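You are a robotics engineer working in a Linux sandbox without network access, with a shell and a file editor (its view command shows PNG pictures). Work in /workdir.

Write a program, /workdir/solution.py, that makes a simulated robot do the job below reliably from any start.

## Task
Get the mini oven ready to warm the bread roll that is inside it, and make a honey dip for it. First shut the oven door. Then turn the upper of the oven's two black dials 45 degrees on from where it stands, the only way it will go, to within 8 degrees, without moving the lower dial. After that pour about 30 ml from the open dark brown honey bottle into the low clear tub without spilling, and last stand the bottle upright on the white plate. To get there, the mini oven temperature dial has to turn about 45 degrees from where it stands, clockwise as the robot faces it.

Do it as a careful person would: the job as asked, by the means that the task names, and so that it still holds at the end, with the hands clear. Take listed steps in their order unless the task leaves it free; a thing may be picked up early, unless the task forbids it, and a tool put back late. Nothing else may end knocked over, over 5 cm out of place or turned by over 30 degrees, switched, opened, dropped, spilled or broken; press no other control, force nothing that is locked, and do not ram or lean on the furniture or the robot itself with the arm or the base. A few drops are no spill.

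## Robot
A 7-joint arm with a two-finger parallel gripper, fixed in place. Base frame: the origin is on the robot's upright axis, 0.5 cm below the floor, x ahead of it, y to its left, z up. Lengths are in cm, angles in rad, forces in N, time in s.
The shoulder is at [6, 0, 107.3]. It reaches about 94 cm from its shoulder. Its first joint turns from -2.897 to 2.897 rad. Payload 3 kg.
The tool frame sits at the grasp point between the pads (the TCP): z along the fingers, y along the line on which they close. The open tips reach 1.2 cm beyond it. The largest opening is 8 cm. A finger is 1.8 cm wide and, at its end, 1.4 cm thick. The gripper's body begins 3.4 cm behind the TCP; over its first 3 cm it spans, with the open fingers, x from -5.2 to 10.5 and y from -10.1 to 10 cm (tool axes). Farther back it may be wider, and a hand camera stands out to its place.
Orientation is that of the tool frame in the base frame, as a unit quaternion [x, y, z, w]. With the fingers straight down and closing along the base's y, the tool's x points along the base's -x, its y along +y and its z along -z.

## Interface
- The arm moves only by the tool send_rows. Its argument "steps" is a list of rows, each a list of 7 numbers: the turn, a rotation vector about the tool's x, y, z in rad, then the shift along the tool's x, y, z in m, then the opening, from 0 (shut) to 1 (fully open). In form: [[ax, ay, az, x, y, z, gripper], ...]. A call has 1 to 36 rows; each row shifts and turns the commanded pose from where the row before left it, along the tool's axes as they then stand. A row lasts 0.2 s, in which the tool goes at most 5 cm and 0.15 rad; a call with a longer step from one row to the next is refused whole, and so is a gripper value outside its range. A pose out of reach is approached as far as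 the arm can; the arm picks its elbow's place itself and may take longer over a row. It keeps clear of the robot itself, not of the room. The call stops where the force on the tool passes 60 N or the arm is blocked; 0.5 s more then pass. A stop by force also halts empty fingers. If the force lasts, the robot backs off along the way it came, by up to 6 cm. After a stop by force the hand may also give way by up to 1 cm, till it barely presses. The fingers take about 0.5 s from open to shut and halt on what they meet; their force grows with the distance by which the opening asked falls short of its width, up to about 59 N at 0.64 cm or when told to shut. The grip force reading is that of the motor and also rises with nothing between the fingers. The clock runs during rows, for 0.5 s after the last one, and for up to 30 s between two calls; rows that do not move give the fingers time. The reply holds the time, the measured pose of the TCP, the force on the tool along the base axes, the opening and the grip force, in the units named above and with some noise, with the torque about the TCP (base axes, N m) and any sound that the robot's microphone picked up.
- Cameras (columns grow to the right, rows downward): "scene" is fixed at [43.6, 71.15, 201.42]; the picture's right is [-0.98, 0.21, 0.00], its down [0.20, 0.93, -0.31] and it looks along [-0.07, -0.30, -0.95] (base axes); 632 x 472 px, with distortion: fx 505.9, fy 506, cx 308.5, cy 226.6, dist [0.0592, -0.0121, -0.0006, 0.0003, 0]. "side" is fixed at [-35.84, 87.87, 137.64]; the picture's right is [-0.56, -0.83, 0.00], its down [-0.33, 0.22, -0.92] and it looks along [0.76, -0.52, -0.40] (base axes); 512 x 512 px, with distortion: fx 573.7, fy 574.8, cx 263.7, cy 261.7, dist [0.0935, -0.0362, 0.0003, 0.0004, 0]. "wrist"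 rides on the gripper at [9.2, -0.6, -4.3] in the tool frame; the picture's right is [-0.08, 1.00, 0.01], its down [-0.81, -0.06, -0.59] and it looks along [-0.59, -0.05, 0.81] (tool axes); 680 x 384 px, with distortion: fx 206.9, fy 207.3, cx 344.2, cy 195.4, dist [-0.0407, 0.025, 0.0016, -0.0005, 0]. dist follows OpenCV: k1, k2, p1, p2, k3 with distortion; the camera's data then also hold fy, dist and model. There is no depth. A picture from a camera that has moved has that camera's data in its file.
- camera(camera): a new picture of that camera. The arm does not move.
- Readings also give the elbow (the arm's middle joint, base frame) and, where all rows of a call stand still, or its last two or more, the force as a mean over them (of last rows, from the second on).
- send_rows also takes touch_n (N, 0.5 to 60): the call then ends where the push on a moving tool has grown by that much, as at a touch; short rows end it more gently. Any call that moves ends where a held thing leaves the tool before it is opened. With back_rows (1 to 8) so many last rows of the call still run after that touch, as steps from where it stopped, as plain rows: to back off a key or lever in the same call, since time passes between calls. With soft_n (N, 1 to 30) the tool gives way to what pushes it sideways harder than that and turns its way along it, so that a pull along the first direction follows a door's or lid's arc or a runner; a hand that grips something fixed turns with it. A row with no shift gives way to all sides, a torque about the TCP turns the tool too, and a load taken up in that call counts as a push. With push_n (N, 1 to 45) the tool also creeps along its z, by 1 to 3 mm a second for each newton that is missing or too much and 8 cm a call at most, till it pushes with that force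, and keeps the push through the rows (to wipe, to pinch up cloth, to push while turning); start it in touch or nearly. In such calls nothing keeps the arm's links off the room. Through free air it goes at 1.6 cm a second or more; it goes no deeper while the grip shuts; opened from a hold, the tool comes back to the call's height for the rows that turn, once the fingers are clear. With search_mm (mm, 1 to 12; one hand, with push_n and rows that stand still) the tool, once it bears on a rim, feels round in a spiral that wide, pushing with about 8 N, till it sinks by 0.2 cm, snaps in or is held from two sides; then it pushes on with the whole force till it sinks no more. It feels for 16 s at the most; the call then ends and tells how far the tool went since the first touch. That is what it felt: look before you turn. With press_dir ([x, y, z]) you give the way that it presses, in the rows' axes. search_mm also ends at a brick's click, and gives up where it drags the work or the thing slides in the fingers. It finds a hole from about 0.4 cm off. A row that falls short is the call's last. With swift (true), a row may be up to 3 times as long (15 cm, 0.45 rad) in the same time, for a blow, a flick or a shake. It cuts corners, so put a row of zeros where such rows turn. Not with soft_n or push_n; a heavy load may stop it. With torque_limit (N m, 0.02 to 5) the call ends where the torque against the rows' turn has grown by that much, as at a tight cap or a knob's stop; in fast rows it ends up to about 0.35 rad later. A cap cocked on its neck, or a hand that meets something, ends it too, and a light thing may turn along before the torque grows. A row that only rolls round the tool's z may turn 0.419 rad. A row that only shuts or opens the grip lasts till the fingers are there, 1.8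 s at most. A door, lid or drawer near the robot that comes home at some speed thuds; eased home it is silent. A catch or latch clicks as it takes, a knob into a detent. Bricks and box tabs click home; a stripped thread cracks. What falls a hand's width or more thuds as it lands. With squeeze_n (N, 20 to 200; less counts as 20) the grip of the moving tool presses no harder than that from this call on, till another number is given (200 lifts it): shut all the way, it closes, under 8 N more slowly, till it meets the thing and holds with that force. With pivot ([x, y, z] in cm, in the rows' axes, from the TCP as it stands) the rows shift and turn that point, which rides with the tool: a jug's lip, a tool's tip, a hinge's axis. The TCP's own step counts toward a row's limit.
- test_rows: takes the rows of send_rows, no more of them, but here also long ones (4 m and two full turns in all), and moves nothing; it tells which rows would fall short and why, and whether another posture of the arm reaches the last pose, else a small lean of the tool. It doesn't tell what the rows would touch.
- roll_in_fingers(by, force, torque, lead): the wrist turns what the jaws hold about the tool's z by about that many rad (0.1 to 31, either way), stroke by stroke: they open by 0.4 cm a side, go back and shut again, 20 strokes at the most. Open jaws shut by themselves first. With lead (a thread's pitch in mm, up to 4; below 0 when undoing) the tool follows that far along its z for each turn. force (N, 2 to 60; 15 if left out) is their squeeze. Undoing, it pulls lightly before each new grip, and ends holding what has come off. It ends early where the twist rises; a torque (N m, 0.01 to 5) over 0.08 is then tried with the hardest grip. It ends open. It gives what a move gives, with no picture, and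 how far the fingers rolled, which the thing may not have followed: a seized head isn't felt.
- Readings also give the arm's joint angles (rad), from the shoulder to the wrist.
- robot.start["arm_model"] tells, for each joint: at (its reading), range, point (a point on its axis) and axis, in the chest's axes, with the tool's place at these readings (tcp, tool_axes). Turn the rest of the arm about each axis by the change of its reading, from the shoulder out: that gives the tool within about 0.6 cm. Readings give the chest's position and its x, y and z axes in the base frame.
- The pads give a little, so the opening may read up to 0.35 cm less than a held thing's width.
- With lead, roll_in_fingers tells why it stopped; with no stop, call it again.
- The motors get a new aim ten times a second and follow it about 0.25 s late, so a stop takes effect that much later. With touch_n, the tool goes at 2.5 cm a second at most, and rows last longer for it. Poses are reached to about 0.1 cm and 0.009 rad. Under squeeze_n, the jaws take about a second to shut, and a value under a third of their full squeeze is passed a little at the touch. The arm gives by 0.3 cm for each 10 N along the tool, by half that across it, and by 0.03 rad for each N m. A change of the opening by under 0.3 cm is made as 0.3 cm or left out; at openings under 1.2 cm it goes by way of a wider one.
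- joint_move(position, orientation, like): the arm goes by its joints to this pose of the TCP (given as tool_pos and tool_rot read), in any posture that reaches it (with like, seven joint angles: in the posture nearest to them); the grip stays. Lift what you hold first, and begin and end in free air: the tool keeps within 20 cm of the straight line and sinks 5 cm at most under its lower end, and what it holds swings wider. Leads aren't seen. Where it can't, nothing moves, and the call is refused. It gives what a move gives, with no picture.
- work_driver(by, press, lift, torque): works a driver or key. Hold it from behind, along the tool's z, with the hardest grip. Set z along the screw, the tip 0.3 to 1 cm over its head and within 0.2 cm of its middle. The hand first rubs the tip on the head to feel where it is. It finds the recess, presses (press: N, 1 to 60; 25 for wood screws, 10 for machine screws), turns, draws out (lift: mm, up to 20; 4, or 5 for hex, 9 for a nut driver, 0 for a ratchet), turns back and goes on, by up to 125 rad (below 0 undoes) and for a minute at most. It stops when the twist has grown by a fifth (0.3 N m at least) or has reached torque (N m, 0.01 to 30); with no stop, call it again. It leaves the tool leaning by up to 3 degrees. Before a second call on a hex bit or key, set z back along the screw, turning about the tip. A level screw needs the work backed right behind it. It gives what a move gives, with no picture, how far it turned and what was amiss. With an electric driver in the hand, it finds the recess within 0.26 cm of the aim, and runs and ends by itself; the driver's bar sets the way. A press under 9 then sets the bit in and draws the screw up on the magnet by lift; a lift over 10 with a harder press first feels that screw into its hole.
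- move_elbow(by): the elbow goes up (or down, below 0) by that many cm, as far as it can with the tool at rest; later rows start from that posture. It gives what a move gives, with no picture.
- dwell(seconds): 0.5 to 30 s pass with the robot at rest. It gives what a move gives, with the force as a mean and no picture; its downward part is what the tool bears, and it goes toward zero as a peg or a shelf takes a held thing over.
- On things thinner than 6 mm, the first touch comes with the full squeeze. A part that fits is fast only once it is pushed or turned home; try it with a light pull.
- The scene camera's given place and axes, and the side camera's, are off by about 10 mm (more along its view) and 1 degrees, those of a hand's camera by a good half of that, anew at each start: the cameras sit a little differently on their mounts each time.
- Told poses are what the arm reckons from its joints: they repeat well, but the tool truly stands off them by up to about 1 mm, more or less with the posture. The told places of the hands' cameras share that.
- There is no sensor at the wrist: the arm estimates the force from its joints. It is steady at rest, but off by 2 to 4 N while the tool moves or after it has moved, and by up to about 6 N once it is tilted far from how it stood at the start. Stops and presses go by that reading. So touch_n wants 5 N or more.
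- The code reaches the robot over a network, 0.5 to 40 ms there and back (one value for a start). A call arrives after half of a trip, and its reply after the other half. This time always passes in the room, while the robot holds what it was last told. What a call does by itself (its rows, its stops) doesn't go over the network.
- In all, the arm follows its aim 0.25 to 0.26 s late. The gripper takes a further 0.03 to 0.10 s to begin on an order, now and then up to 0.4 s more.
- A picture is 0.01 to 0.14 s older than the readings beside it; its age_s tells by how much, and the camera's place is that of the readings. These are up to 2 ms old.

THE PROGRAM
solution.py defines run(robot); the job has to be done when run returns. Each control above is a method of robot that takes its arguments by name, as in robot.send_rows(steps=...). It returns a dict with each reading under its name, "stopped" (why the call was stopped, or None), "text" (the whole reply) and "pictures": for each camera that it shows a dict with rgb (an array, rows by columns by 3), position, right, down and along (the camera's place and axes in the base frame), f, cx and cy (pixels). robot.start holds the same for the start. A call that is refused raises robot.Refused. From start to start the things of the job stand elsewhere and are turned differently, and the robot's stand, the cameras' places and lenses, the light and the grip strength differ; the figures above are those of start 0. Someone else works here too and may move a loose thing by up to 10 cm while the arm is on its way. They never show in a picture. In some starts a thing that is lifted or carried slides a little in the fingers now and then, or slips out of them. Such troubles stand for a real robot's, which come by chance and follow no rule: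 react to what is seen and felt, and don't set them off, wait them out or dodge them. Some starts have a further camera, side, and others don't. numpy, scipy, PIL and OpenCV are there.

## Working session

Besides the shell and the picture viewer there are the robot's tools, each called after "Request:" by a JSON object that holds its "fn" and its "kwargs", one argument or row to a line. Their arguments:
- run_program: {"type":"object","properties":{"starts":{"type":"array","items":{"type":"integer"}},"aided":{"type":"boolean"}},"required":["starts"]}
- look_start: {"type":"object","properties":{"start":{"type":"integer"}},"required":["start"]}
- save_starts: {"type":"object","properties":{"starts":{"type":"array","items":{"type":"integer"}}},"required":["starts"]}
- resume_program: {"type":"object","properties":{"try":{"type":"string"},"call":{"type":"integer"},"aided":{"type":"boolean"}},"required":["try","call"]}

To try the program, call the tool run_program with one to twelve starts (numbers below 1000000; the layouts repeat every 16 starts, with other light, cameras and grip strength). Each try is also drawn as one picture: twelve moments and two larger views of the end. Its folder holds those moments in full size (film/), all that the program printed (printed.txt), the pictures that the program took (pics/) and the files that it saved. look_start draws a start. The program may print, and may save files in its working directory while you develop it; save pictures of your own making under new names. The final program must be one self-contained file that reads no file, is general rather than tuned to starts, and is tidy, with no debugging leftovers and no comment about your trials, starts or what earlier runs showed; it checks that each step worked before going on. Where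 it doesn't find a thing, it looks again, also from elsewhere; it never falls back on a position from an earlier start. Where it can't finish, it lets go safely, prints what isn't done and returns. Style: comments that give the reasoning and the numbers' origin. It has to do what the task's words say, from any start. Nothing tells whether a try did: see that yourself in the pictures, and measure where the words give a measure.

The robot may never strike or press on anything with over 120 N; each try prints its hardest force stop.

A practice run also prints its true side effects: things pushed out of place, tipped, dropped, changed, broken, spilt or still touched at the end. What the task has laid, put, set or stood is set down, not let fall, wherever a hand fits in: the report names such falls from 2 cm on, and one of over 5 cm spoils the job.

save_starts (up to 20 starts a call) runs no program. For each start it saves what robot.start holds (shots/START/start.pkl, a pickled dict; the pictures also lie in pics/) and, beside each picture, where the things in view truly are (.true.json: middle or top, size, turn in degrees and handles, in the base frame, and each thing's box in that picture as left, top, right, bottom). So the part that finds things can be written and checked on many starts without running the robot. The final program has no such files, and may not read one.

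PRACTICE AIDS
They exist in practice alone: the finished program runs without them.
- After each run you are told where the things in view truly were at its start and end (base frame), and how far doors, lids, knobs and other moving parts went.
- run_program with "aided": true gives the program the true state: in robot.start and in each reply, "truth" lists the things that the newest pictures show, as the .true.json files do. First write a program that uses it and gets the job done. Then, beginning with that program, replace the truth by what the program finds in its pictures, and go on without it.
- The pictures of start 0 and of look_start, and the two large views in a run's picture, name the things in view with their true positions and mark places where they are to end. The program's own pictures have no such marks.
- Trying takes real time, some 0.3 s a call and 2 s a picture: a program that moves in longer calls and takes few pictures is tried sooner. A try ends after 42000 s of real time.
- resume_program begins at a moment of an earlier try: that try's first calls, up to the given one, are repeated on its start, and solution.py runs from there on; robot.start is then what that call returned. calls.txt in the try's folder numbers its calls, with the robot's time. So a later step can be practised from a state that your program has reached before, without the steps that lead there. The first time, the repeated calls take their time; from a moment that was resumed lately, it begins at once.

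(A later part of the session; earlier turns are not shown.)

Request:
{"fn": "run_program", "kwargs": {
  "starts": [224,225,226,227,230,231,235,237,220,99],
  "aided": true
}}

```text
start 224: the program ran to its end; ended at 210 s after 153 calls; force stops 0; side effects: none; picture: runs/021_start224/film.png
truly, at the start (base frame, cm): mini oven door middle [15.4, 68.9, 88.3], turned to 88.0 degrees (shut 0.0, open 88.0); mini oven temperature dial middle [39.1, 60.8, 105.3], turned to 0.0 degrees (shut 0.0, open 270.0); honey bottle middle [38.0, 50.1, 94.7], turned 160.0 degrees; portion tub middle [48.5, 38.9, 92.7], turned -37.0 degrees; side plate middle [76.9, 29.2, 90.7], turned 52.0 degrees
truly, at the end (base frame, cm): mini oven door middle [24.1, 77.7, 100.3], turned to -0.0 degrees (shut 0.0, open 88.0); mini oven temperature dial middle [39.1, 60.8, 105.3], turned to 0.0 degrees (shut 0.0, open 270.0); honey bottle middle [19.6, 67.8, 94.7], turned 178.0 degrees; portion tub middle [48.5, 38.9, 92.7], turned -37.0 degrees; side plate middle [76.9, 29.2, 90.7], turned 52.0 degrees; toaster browning dial middle [61.6, 42.6, 93.6], turned to 100.0 degrees (shut 0.0, open 250.0); toaster cancel button middle [57.6, 47.1, 93.6], slid to -0.0 (shut 0.0, open 0.2); toaster lever middle [67.7, 53.1, 102.6], slid to -0.0 (shut 0.0, open 7.8); toaster middle [70.1, 55.5, 99.4], turned -45.0 degrees; mini oven timer dial middle [39.1, 60.8, 95.2], turned to -0.0 degrees (shut 0.0, open 270.0)
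truly, parts that move: mini oven door turns from 0 (shut) to 88 (open) degrees: 88 at the start, -0 to 88 on the way, -0 at the end; mini oven temperature dial turns from 0 (shut) to 270 (open) degrees: 0 at the start, 0 to 0 on the way, 0 at the end; mini oven timer dial turns from 0 (shut) to 270 (open) degrees: -0 at the start, -0 to -0 on the way, -0 at the end; toaster browning dial turns from 0 (shut) to 250 (open) degrees: 100 at the start, 100 to 100 on the way, 100 at the end; toaster cancel button slides from 0 (shut) to 2 (open) mm: -0 at the start, -0 to -0 on the way, -0 at the end; toaster lever slides from 0 (shut) to 78 (open) mm: -0 at the start, -0 to -0 on the way, -0 at the end
ml 34.8
Done, with about 35 ml of honey in the tub.

start 225: the program ran to its end; ended at 215 s after 159 calls; force stops 0; side effects: none; picture: runs/021_start225/film.png
truly, at the start (base frame, cm): mini oven door middle [23.7, 62.8, 92.3], turned to 88.0 degrees (shut 0.0, open 88.0); mini oven temperature dial middle [45.7, 52.1, 108.9], turned to 0.0 degrees (shut 0.0, open 270.0); honey bottle middle [43.3, 39.2, 98.5], turned 57.0 degrees; portion tub middle [53.3, 28.5, 90.4], turned 34.0 degrees; side plate middle [76.5, 13.7, 88.3], turned 119.0 degrees
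truly, at the end (base frame, cm): mini oven door middle [33.2, 70.3, 104.0], turned to -0.0 degrees (shut 0.0, open 88.0); mini oven temperature dial middle [45.7, 52.1, 108.9], turned to 0.0 degrees (shut 0.0, open 270.0); honey bottle middle [27.7, 61.2, 98.5], turned 58.0 degrees; portion tub middle [53.3, 28.5, 90.4], turned 34.0 degrees; side plate middle [76.5, 13.7, 88.3], turned 119.0 degrees; toaster browning dial middle [66.0, 31.1, 91.3], turned to 100.0 degrees (shut 0.0, open 250.0); toaster cancel button middle [62.5, 36.3, 91.3], slid to -0.0 (shut 0.0, open 0.2); toaster lever middle [73.2, 40.7, 100.3], slid to -0.0 (shut 0.0, open 7.8); mini oven timer dial middle [45.7, 52.1, 99.1], turned to -0.0 degrees (shut 0.0, open 270.0); toaster middle [75.8, 42.8, 97.1], turned -52.0 degrees; kitchen timer dial middle [92.3, 23.7, 92.3], turned to 0.0 degrees (shut 0.0, open 355.0); kitchen timer middle [92.3, 23.7, 89.1], turned -45.0 degrees
truly, parts that move: mini oven door turns from 0 (shut) to 88 (open) degrees: 88 at the start, -0 to 88 on the way, -0 at the end; mini oven temperature dial turns from 0 (shut) to 270 (open) degrees: 0 at the start, 0 to 0 on the way, 0 at the end; mini oven timer dial turns from 0 (shut) to 270 (open) degrees: -0 at the start, -0 to -0 on the way, -0 at the end; toaster browning dial turns from 0 (shut) to 250 (open) degrees: 100 at the start, 100 to 100 on the way, 100 at the end; toaster lever slides from 0 (shut) to 78 (open) mm: -0 at the start, -0 to -0 on the way, -0 at the end; toaster cancel button slides from 0 (shut) to 2 (open) mm: -0 at the start, -0 to -0 on the way, -0 at the end; left base unit door turns from 0 (shut) to 108 (open) degrees: 0 at the start, 0 to 0 on the way, 0 at the end; kitchen timer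 dial turns from 0 (shut) to 355 (open) degrees: 0 at the start, 0 to 0 on the way, 0 at the end
ml 35.7
Done, with about 36 ml of honey in the tub.

start 226: the program ran to its end; ended at 227 s after 194 calls; force stops 0; side effects: none; picture: runs/021_start226/film.png
truly, at the start (base frame, cm): mini oven door middle [7.6, 62.2, 86.0], turned to 88.0 degrees (shut 0.0, open 88.0); mini oven temperature dial middle [31.5, 57.0, 102.6], turned to 0.0 degrees (shut 0.0, open 270.0); honey bottle middle [31.8, 51.4, 92.2], turned -167.0 degrees; portion tub middle [54.5, 36.4, 90.3], turned -119.0 degrees; side plate middle [71.2, 29.8, 88.3], turned -150.0 degrees
truly, at the end (base frame, cm): mini oven door middle [15.1, 71.7, 97.7], turned to -0.0 degrees (shut 0.0, open 88.0); mini oven temperature dial middle [31.5, 57.0, 102.6], turned to 0.0 degrees (shut 0.0, open 270.0); honey bottle middle [11.8, 61.8, 92.2], turned -152.0 degrees; portion tub middle [54.5, 36.4, 90.3], turned -119.0 degrees; side plate middle [71.2, 29.8, 88.3], turned -150.0 degrees; mini oven timer dial middle [31.5, 57.0, 92.7], turned to -0.0 degrees (shut 0.0, open 270.0)
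truly, parts that move: mini oven door turns from 0 (shut) to 88 (open) degrees: 88 at the start, -0 to 88 on the way, -0 at the end; mini oven temperature dial turns from 0 (shut) to 270 (open) degrees: 0 at the start, 0 to 0 on the way, 0 at the end; mini oven timer dial turns from 0 (shut) to 270 (open) degrees: -0 at the start, -0 to -0 on the way, -0 at the end; toaster browning dial turns from 0 (shut) to 250 (open) degrees: 100 at the start, 100 to 100 on the way, 100 at the end; toaster lever slides from 0 (shut) to 82 (open) mm: -0 at the start, -0 to -0 on the way, -0 at the end; toaster cancel button slides from 0 (shut) to 2 (open) mm: -0 at the start, -0 to -0 on the way, -0 at the end; kitchen timer dial turns from 0 (shut) to 355 (open) degrees: 0 at the start, 0 to 0 on the way, 0 at the end
Stopped: only 22 ml of honey are to be seen in the tub. Not done: pour the honey, stand the bottle on the plate.

start 227: the program ran to its end; ended at 135 s after 64 calls; force stops 2, the hardest at 81 N; side effects: honey is still touched; picture: runs/021_start227/film.png
truly, at the start (base frame, cm): mini oven door middle [57.8, 34.2, 86.6], turned to 88.0 degrees (shut 0.0, open 88.0); mini oven temperature dial middle [69.6, 12.8, 103.3], turned to -0.0 degrees (shut 0.0, open 270.0); honey bottle middle [64.8, 4.7, 92.9], turned -140.0 degrees; portion tub middle [62.2, -11.1, 91.0], turned -86.0 degrees; side plate middle [72.3, -33.1, 89.0], turned 81.0 degrees
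truly, at the end (base frame, cm): mini oven door middle [69.9, 34.9, 98.4], turned to -0.0 degrees (shut 0.0, open 88.0); mini oven temperature dial middle [69.6, 12.8, 103.3], turned to -0.0 degrees (shut 0.0, open 270.0); honey bottle middle [60.2, 31.0, 93.3], turned -126.0 degrees; portion tub middle [64.4, -14.2, 91.0], turned -68.0 degrees; side plate middle [72.3, -33.1, 89.0], turned 81.0 degrees; mini oven timer dial middle [69.6, 12.8, 93.4], turned to -0.0 degrees (shut 0.0, open 270.0); bread roll middle [85.8, 36.1, 98.1]; toaster cancel button middle [73.8, -9.1, 91.6], slid to -0.0 (shut 0.0, open 0.2)
truly, parts that move: mini oven door turns from 0 (shut) to 88 (open) degrees: 88 at the start, -0 to 88 on the way, -0 at the end; mini oven temperature dial turns from 0 (shut) to 270 (open) degrees: -0 at the start, -0 to -0 on the way, -0 at the end; mini oven timer dial turns from 0 (shut) to 270 (open) degrees: -0 at the start, -0 to -0 on the way, -0 at the end; toaster cancel button slides from 0 (shut) to 2 (open) mm: -0 at the start, -0 to -0 on the way, -0 at the end; toaster browning dial turns from 0 (shut) to 250 (open) degrees: 100 at the start, 100 to 100 on the way, 100 at the end; toaster lever slides from 0 (shut) to 74 (open) mm: -0 at the start, -0 to -0 on the way, -0 at the end
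Stopped: the arm was stopped with the bottle (stopped in row 18: the force on the tool passed its limit at 81 N (the readings are from after the stop); the commanded pose is now the measured one). Not done: pour the honey, stand the bottle on the plate.

start 230: the program ran to its end; ended at 212 s after 162 calls; force stops 0; side effects: none; picture: runs/021_start230/film.png
truly, at the start (base frame, cm): mini oven door middle [7.6, 71.2, 82.5], turned to 88.0 degrees (shut 0.0, open 88.0); mini oven temperature dial middle [30.8, 65.6, 98.7], turned to -0.0 degrees (shut 0.0, open 270.0); honey bottle middle [28.0, 61.0, 88.5], turned -88.0 degrees; portion tub middle [46.4, 43.4, 86.7], turned 57.0 degrees; side plate middle [70.0, 42.1, 84.7], turned -150.0 degrees
truly, at the end (base frame, cm): mini oven door middle [15.1, 80.3, 93.9], turned to -0.0 degrees (shut 0.0, open 88.0); mini oven temperature dial middle [30.8, 65.6, 98.7], turned to -0.0 degrees (shut 0.0, open 270.0); honey bottle middle [11.6, 70.6, 88.5], turned -87.0 degrees; portion tub middle [46.4, 43.4, 86.7], turned 57.0 degrees; side plate middle [70.0, 42.1, 84.7], turned -150.0 degrees; toaster browning dial middle [55.2, 50.3, 87.3], turned to 100.0 degrees (shut 0.0, open 250.0); toaster cancel button middle [50.9, 54.3, 87.3], slid to -0.0 (shut 0.0, open 0.2); toaster lever middle [60.0, 60.8, 95.4], slid to -0.0 (shut 0.0, open 7.0); toaster middle [62.0, 63.2, 92.5], turned -39.0 degrees; mini oven timer dial middle [30.8, 65.6, 89.0], turned to -0.0 degrees (shut 0.0, open 270.0); slice of bread middle [86.0, 21.9, 85.0]; side plate middle [86.0, 21.9, 84.7], turned 141.0 degrees
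truly, parts that move: mini oven door turns from 0 (shut) to 88 (open) degrees: 88 at the start, -0 to 88 on the way, -0 at the end; mini oven temperature dial turns from 0 (shut) to 270 (open) degrees: -0 at the start, -0 to -0 on the way, -0 at the end; mini oven timer dial turns from 0 (shut) to 270 (open) degrees: -0 at the start, -0 to -0 on the way, -0 at the end; toaster cancel button slides from 0 (shut) to 2 (open) mm: -0 at the start, -0 to -0 on the way, -0 at the end; toaster browning dial turns from 0 (shut) to 250 (open) degrees: 100 at the start, 100 to 100 on the way, 100 at the end; toaster lever slides from 0 (shut) to 70 (open) mm: -0 at the start, -0 to -0 on the way, -0 at the end; kitchen timer dial turns from 0 (shut) to 355 (open) degrees: 0 at the start, 0 to 0 on the way, 0 at the end; left base unit door turns from 0 (shut) to 108 (open) degrees: 0 at the start, 0 to 0 on the way, 0 at the end
ml 31.0
Done, with about 31 ml of honey in the tub.

start 231: the program ran to its end; ended at 217 s after 165 calls; force stops 0; side effects: none; picture: runs/021_start231/film.png
truly, at the start (base frame, cm): mini oven door middle [34.1, 64.7, 88.7], turned to 88.0 degrees (shut 0.0, open 88.0); mini oven temperature dial middle [45.3, 42.1, 105.8], turned to -0.0 degrees (shut 0.0, open 270.0); honey bottle middle [49.9, 33.9, 95.1], turned 27.0 degrees; portion tub middle [37.6, 14.1, 93.2], turned 91.0 degrees; side plate middle [48.2, -6.8, 91.1], turned -79.0 degrees; mini oven timer dial middle [45.3, 42.1, 95.7], turned to -0.0 degrees (shut 0.0, open 270.0); toaster cancel button middle [49.1, 19.3, 94.3], slid to -0.0 (shut 0.0, open 0.2); toaster lever middle [60.2, 16.3, 104.2], slid to -0.0 (shut 0.0, open 8.5); toaster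 browning dial middle [48.8, 13.1, 94.3], turned to 100.0 degrees (shut 0.0, open 250.0)
truly, at the end (base frame, cm): mini oven door middle [46.6, 64.8, 100.8], turned to -0.0 degrees (shut 0.0, open 88.0); mini oven temperature dial middle [45.3, 42.1, 105.8], turned to -0.0 degrees (shut 0.0, open 270.0); honey bottle middle [36.3, 60.9, 95.1], turned -51.0 degrees; portion tub middle [37.6, 14.1, 93.2], turned 91.0 degrees; side plate middle [48.2, -6.8, 91.1], turned -79.0 degrees; mini oven timer dial middle [45.3, 42.1, 95.7], turned to -0.0 degrees (shut 0.0, open 270.0)
truly, parts that move: mini oven door turns from 0 (shut) to 88 (open) degrees: 88 at the start, -0 to 88 on the way, -0 at the end; mini oven temperature dial turns from 0 (shut) to 270 (open) degrees: -0 at the start, -0 to -0 on the way, -0 at the end; mini oven timer dial turns from 0 (shut) to 270 (open) degrees: -0 at the start, -0 to -0 on the way, -0 at the end; toaster cancel button slides from 0 (shut) to 2 (open) mm: -0 at the start, -0 to -0 on the way, -0 at the end; toaster lever slides from 0 (shut) to 85 (open) mm: -0 at the start, -0 to -0 on the way, -0 at the end; toaster browning dial turns from 0 (shut) to 250 (open) degrees: 100 at the start, 100 to 100 on the way, 100 at the end; left base unit door turns from 0 (shut) to 108 (open) degrees: 0 at the start, 0 to 0 on the way, 0 at the end
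ml 34.5
Done, with about 34 ml of honey in the tub.

start 235: the program ran to its end; ended at 222 s after 157 calls; force stops 0; side effects: none; picture: runs/021_start235/film.png
truly, at the start (base frame, cm): mini oven door middle [21.9, 63.3, 83.3], turned to 88.0 degrees (shut 0.0, open 88.0); mini oven temperature dial middle [43.5, 53.2, 99.4], turned to -0.0 degrees (shut 0.0, open 270.0); honey bottle middle [48.4, 45.0, 89.3], turned 32.0 degrees; portion tub middle [51.1, 29.8, 87.5], turned -153.0 degrees; side plate middle [75.8, 19.7, 85.5], turned -108.0 degrees; mini oven timer dial middle [43.5, 53.2, 89.8], turned to -0.0 degrees (shut 0.0, open 270.0)
truly, at the end (base frame, cm): mini oven door middle [31.1, 70.7, 94.7], turned to -0.0 degrees (shut 0.0, open 88.0); mini oven temperature dial middle [43.5, 53.2, 99.4], turned to -0.0 degrees (shut 0.0, open 270.0); honey bottle middle [25.6, 61.6, 89.3], turned 14.0 degrees; portion tub middle [51.1, 29.8, 87.5], turned -153.0 degrees; side plate middle [75.8, 19.7, 85.5], turned -108.0 degrees; toaster browning dial middle [63.6, 34.5, 88.0], turned to 100.0 degrees (shut 0.0, open 250.0); toaster cancel button middle [60.4, 38.9, 88.0], slid to -0.0 (shut 0.0, open 0.2); toaster lever middle [69.7, 42.9, 96.1], slid to -0.0 (shut 0.0, open 6.9); toaster middle [72.0, 44.7, 93.2], turned -51.0 degrees; mini oven timer dial middle [43.5, 53.2, 89.8], turned to -0.0 degrees (shut 0.0, open 270.0)
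truly, parts that move: mini oven door turns from 0 (shut) to 88 (open) degrees: 88 at the start, -0 to 88 on the way, -0 at the end; mini oven temperature dial turns from 0 (shut) to 270 (open) degrees: -0 at the start, -0 to -0 on the way, -0 at the end; mini oven timer dial turns from 0 (shut) to 270 (open) degrees: -0 at the start, -0 to -0 on the way, -0 at the end; toaster cancel button slides from 0 (shut) to 2 (open) mm: -0 at the start, -0 to -0 on the way, -0 at the end; toaster browning dial turns from 0 (shut) to 250 (open) degrees: 100 at the start, 100 to 100 on the way, 100 at the end; toaster lever slides from 0 (shut) to 69 (open) mm: -0 at the start, -0 to -0 on the way, -0 at the end; left base unit door turns from 0 (shut) to 108 (open) degrees: 0 at the start, 0 to 0 on the way, 0 at the end; kitchen timer dial turns from 0 (shut) to 355 (open) degrees: 0 at the start, 0 to 0 on the way, 0 at the end
ml 29.9
Done, with about 30 ml of honey in the tub.

start 237: the program ran to its end; ended at 280 s after 198 calls; force stops 0; side effects: none; picture: runs/021_start237/film.png
truly, at the start (base frame, cm): mini oven door middle [19.7, 63.9, 87.9], turned to 88.0 degrees (shut 0.0, open 88.0); mini oven temperature dial middle [42.2, 53.2, 104.9], turned to -0.0 degrees (shut 0.0, open 270.0); honey bottle middle [41.0, 44.5, 94.3], turned 87.0 degrees; portion tub middle [54.0, 31.4, 92.3], turned -66.0 degrees; side plate middle [76.4, 18.1, 90.3], turned -37.0 degrees; mini oven timer dial middle [42.2, 53.2, 94.8], turned to -0.0 degrees (shut 0.0, open 270.0)
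truly, at the end (base frame, cm): mini oven door middle [29.3, 71.6, 99.9], turned to -0.0 degrees (shut 0.0, open 88.0); mini oven temperature dial middle [42.2, 53.2, 104.9], turned to -0.0 degrees (shut 0.0, open 270.0); honey bottle middle [23.6, 62.2, 94.3], turned 99.0 degrees; portion tub middle [54.0, 31.4, 92.3], turned -66.0 degrees; side plate middle [76.4, 18.1, 90.3], turned -37.0 degrees; toaster browning dial middle [62.2, 32.5, 93.0], turned to 100.0 degrees (shut 0.0, open 250.0); toaster cancel button middle [58.8, 37.3, 93.0], slid to -0.0 (shut 0.0, open 0.2); toaster lever middle [69.5, 42.1, 101.8], slid to -0.0 (shut 0.0, open 7.6); toaster middle [72.1, 44.2, 98.7], turned -51.0 degrees; mini oven timer dial middle [42.2, 53.2, 94.8], turned to -0.0 degrees (shut 0.0, open 270.0); kitchen timer dial middle [92.4, 21.7, 93.8], turned to 0.0 degrees (shut 0.0, open 355.0)
truly, parts that move: mini oven door turns from 0 (shut) to 88 (open) degrees: 88 at the start, -0 to 88 on the way, -0 at the end; mini oven temperature dial turns from 0 (shut) to 270 (open) degrees: -0 at the start, -0 to -0 on the way, -0 at the end; mini oven timer dial turns from 0 (shut) to 270 (open) degrees: -0 at the start, -0 to -0 on the way, -0 at the end; toaster browning dial turns from 0 (shut) to 250 (open) degrees: 100 at the start, 100 to 100 on the way, 100 at the end; toaster cancel button slides from 0 (shut) to 2 (open) mm: -0 at the start, -0 to -0 on the way, -0 at the end; toaster lever slides from 0 (shut) to 76 (open) mm: -0 at the start, -0 to -0 on the way, -0 at the end; kitchen timer dial turns from 0 (shut) to 355 (open) degrees: 0 at the start, 0 to 0 on the way, 0 at the end; left base unit door turns from 0 (shut) to 108 (open) degrees: 0 at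 the start, 0 to 0 on the way, 0 at the end
SLIP 115.3 stopped in row 10: the held thing left the tool; the commanded pose is now the measured one 3.24 [ -0.11 -11.55  10.01]
ml 38.2
Done, with about 38 ml of honey in the tub.

start 220: the program ran to its end; ended at 237 s after 170 calls; force stops 0; side effects: none; picture: runs/021_start220/film.png
truly, at the start (base frame, cm): mini oven door middle [12.9, 63.3, 86.9], turned to 88.0 degrees (shut 0.0, open 88.0); mini oven temperature dial middle [35.5, 53.9, 103.6], turned to -0.0 degrees (shut 0.0, open 270.0); honey bottle middle [41.1, 47.9, 93.2], turned 111.0 degrees; portion tub middle [49.5, 28.8, 89.5], turned -105.0 degrees; side plate middle [65.8, 17.9, 87.4], turned -145.0 degrees; mini oven timer dial middle [35.5, 53.9, 93.7], turned to -0.0 degrees (shut 0.0, open 270.0)
truly, at the end (base frame, cm): mini oven door middle [22.0, 71.4, 98.7], turned to -0.0 degrees (shut 0.0, open 88.0); mini oven temperature dial middle [35.5, 53.9, 103.6], turned to -0.0 degrees (shut 0.0, open 270.0); honey bottle middle [16.8, 62.0, 93.2], turned 92.0 degrees; portion tub middle [49.5, 28.8, 89.5], turned -105.0 degrees; side plate middle [65.8, 17.9, 87.4], turned -145.0 degrees; toaster browning dial middle [56.0, 34.5, 90.1], turned to 100.0 degrees (shut 0.0, open 250.0); toaster cancel button middle [52.3, 39.1, 90.1], slid to -0.0 (shut 0.0, open 0.2); toaster lever middle [62.8, 44.5, 98.5], slid to -0.0 (shut 0.0, open 7.3); toaster middle [65.3, 46.7, 95.5], turned -48.0 degrees; mini oven timer dial middle [35.5, 53.9, 93.7], turned to -0.0 degrees (shut 0.0, open 270.0); kitchen timer dial middle [84.8, 27.1, 91.5], turned to 0.0 degrees (shut 0.0, open 355.0); jug cap middle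 [84.4, 38.3, 106.2], turned 60.0 degrees; kitchen timer middle [84.8, 27.1, 88.3], turned -84.0 degrees; maple syrup jug middle [84.6, 38.7, 96.7], turned 60.0 degrees; slice of bread middle [82.9, 0.9, 87.7]; side plate middle [82.9, 0.8, 87.4], turned 132.0 degrees
truly, parts that move: mini oven door turns from 0 (shut) to 88 (open) degrees: 88 at the start, -0 to 88 on the way, -0 at the end; mini oven temperature dial turns from 0 (shut) to 270 (open) degrees: -0 at the start, -0 to -0 on the way, -0 at the end; mini oven timer dial turns from 0 (shut) to 270 (open) degrees: -0 at the start, -0 to -0 on the way, -0 at the end; toaster browning dial turns from 0 (shut) to 250 (open) degrees: 100 at the start, 100 to 100 on the way, 100 at the end; toaster cancel button slides from 0 (shut) to 2 (open) mm: -0 at the start, -0 to -0 on the way, -0 at the end; toaster lever slides from 0 (shut) to 73 (open) mm: -0 at the start, -0 to -0 on the way, -0 at the end; kitchen timer dial turns from 0 (shut) to 355 (open) degrees: 0 at the start, 0 to 0 on the way, 0 at the end; left base unit door turns from 0 (shut) to 108 (open) degrees: 0 at the start, 0 to 0 on the way, 0 at the end
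ml 33.4
Done, with about 33 ml of honey in the tub.

start 99: the program ran to its end; ended at 210 s after 148 calls; force stops 0; side effects: none; picture: runs/021_start99/film.png
truly, at the start (base frame, cm): mini oven door middle [57.8, 34.2, 86.6], turned to 88.0 degrees (shut 0.0, open 88.0); mini oven temperature dial middle [69.6, 12.8, 103.3], turned to -0.0 degrees (shut 0.0, open 270.0); honey bottle middle [64.8, 4.7, 92.9], turned -140.0 degrees; portion tub middle [62.2, -11.1, 91.0], turned -86.0 degrees; side plate middle [72.3, -33.1, 89.0], turned 81.0 degrees; mini oven timer dial middle [69.6, 12.8, 93.4], turned to -0.0 degrees (shut 0.0, open 270.0)
truly, at the end (base frame, cm): mini oven door middle [69.9, 34.9, 98.4], turned to -0.0 degrees (shut 0.0, open 88.0); mini oven temperature dial middle [69.6, 12.8, 103.3], turned to -0.0 degrees (shut 0.0, open 270.0); honey bottle middle [60.0, 30.8, 92.9], turned -125.0 degrees; portion tub middle [62.2, -11.1, 91.0], turned -86.0 degrees; side plate middle [72.3, -33.1, 89.0], turned 81.0 degrees; toaster browning dial middle [73.8, -15.3, 91.6], turned to 100.0 degrees (shut 0.0, open 250.0); toaster cancel button middle [73.8, -9.1, 91.6], slid to -0.0 (shut 0.0, open 0.2); toaster lever middle [85.1, -11.6, 100.2], slid to -0.0 (shut 0.0, open 7.4); toaster middle [88.4, -11.4, 97.2], turned -87.0 degrees; mini oven timer dial middle [69.6, 12.8, 93.4], turned to -0.0 degrees (shut 0.0, open 270.0); chocolate thins box middle [94.7, -27.4, 98.5], turned 169.0 degrees
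truly, parts that move: mini oven door turns from 0 (shut) to 88 (open) degrees: 88 at the start, -0 to 88 on the way, -0 at the end; mini oven temperature dial turns from 0 (shut) to 270 (open) degrees: -0 at the start, -0 to -0 on the way, -0 at the end; mini oven timer dial turns from 0 (shut) to 270 (open) degrees: -0 at the start, -0 to -0 on the way, -0 at the end; toaster browning dial turns from 0 (shut) to 250 (open) degrees: 100 at the start, 100 to 100 on the way, 100 at the end; toaster cancel button slides from 0 (shut) to 2 (open) mm: -0 at the start, -0 to -0 on the way, -0 at the end; toaster lever slides from 0 (shut) to 74 (open) mm: -0 at the start, -0 to -0 on the way, -0 at the end; left base unit door turns from 0 (shut) to 108 (open) degrees: 0 at the start, 0 to 0 on the way, 0 at the end
ml 30.3
Done, with about 30 ml of honey in the tub.
```

```bash
cd /workdir && cat src/*.py > solution.py && wc -l src/*.py && ls runs | tail -20
```

```text
  203 src/a_arm.py
  315 src/b_plan.py
  181 src/c1_vision.py
   67 src/c2_outlines.py
  237 src/c3_finding.py
  160 src/d_ways.py
  365 src/e_task.py
 1528 total
020_start0
020_start1
020_start212
020_start213
020_start216
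020_start217
020_start218
020_start220
020_start222
020_start223
021_start220
021_start224
021_start225
021_start226
021_start227
021_start230
021_start231
021_start235
021_start237
021_start99
```

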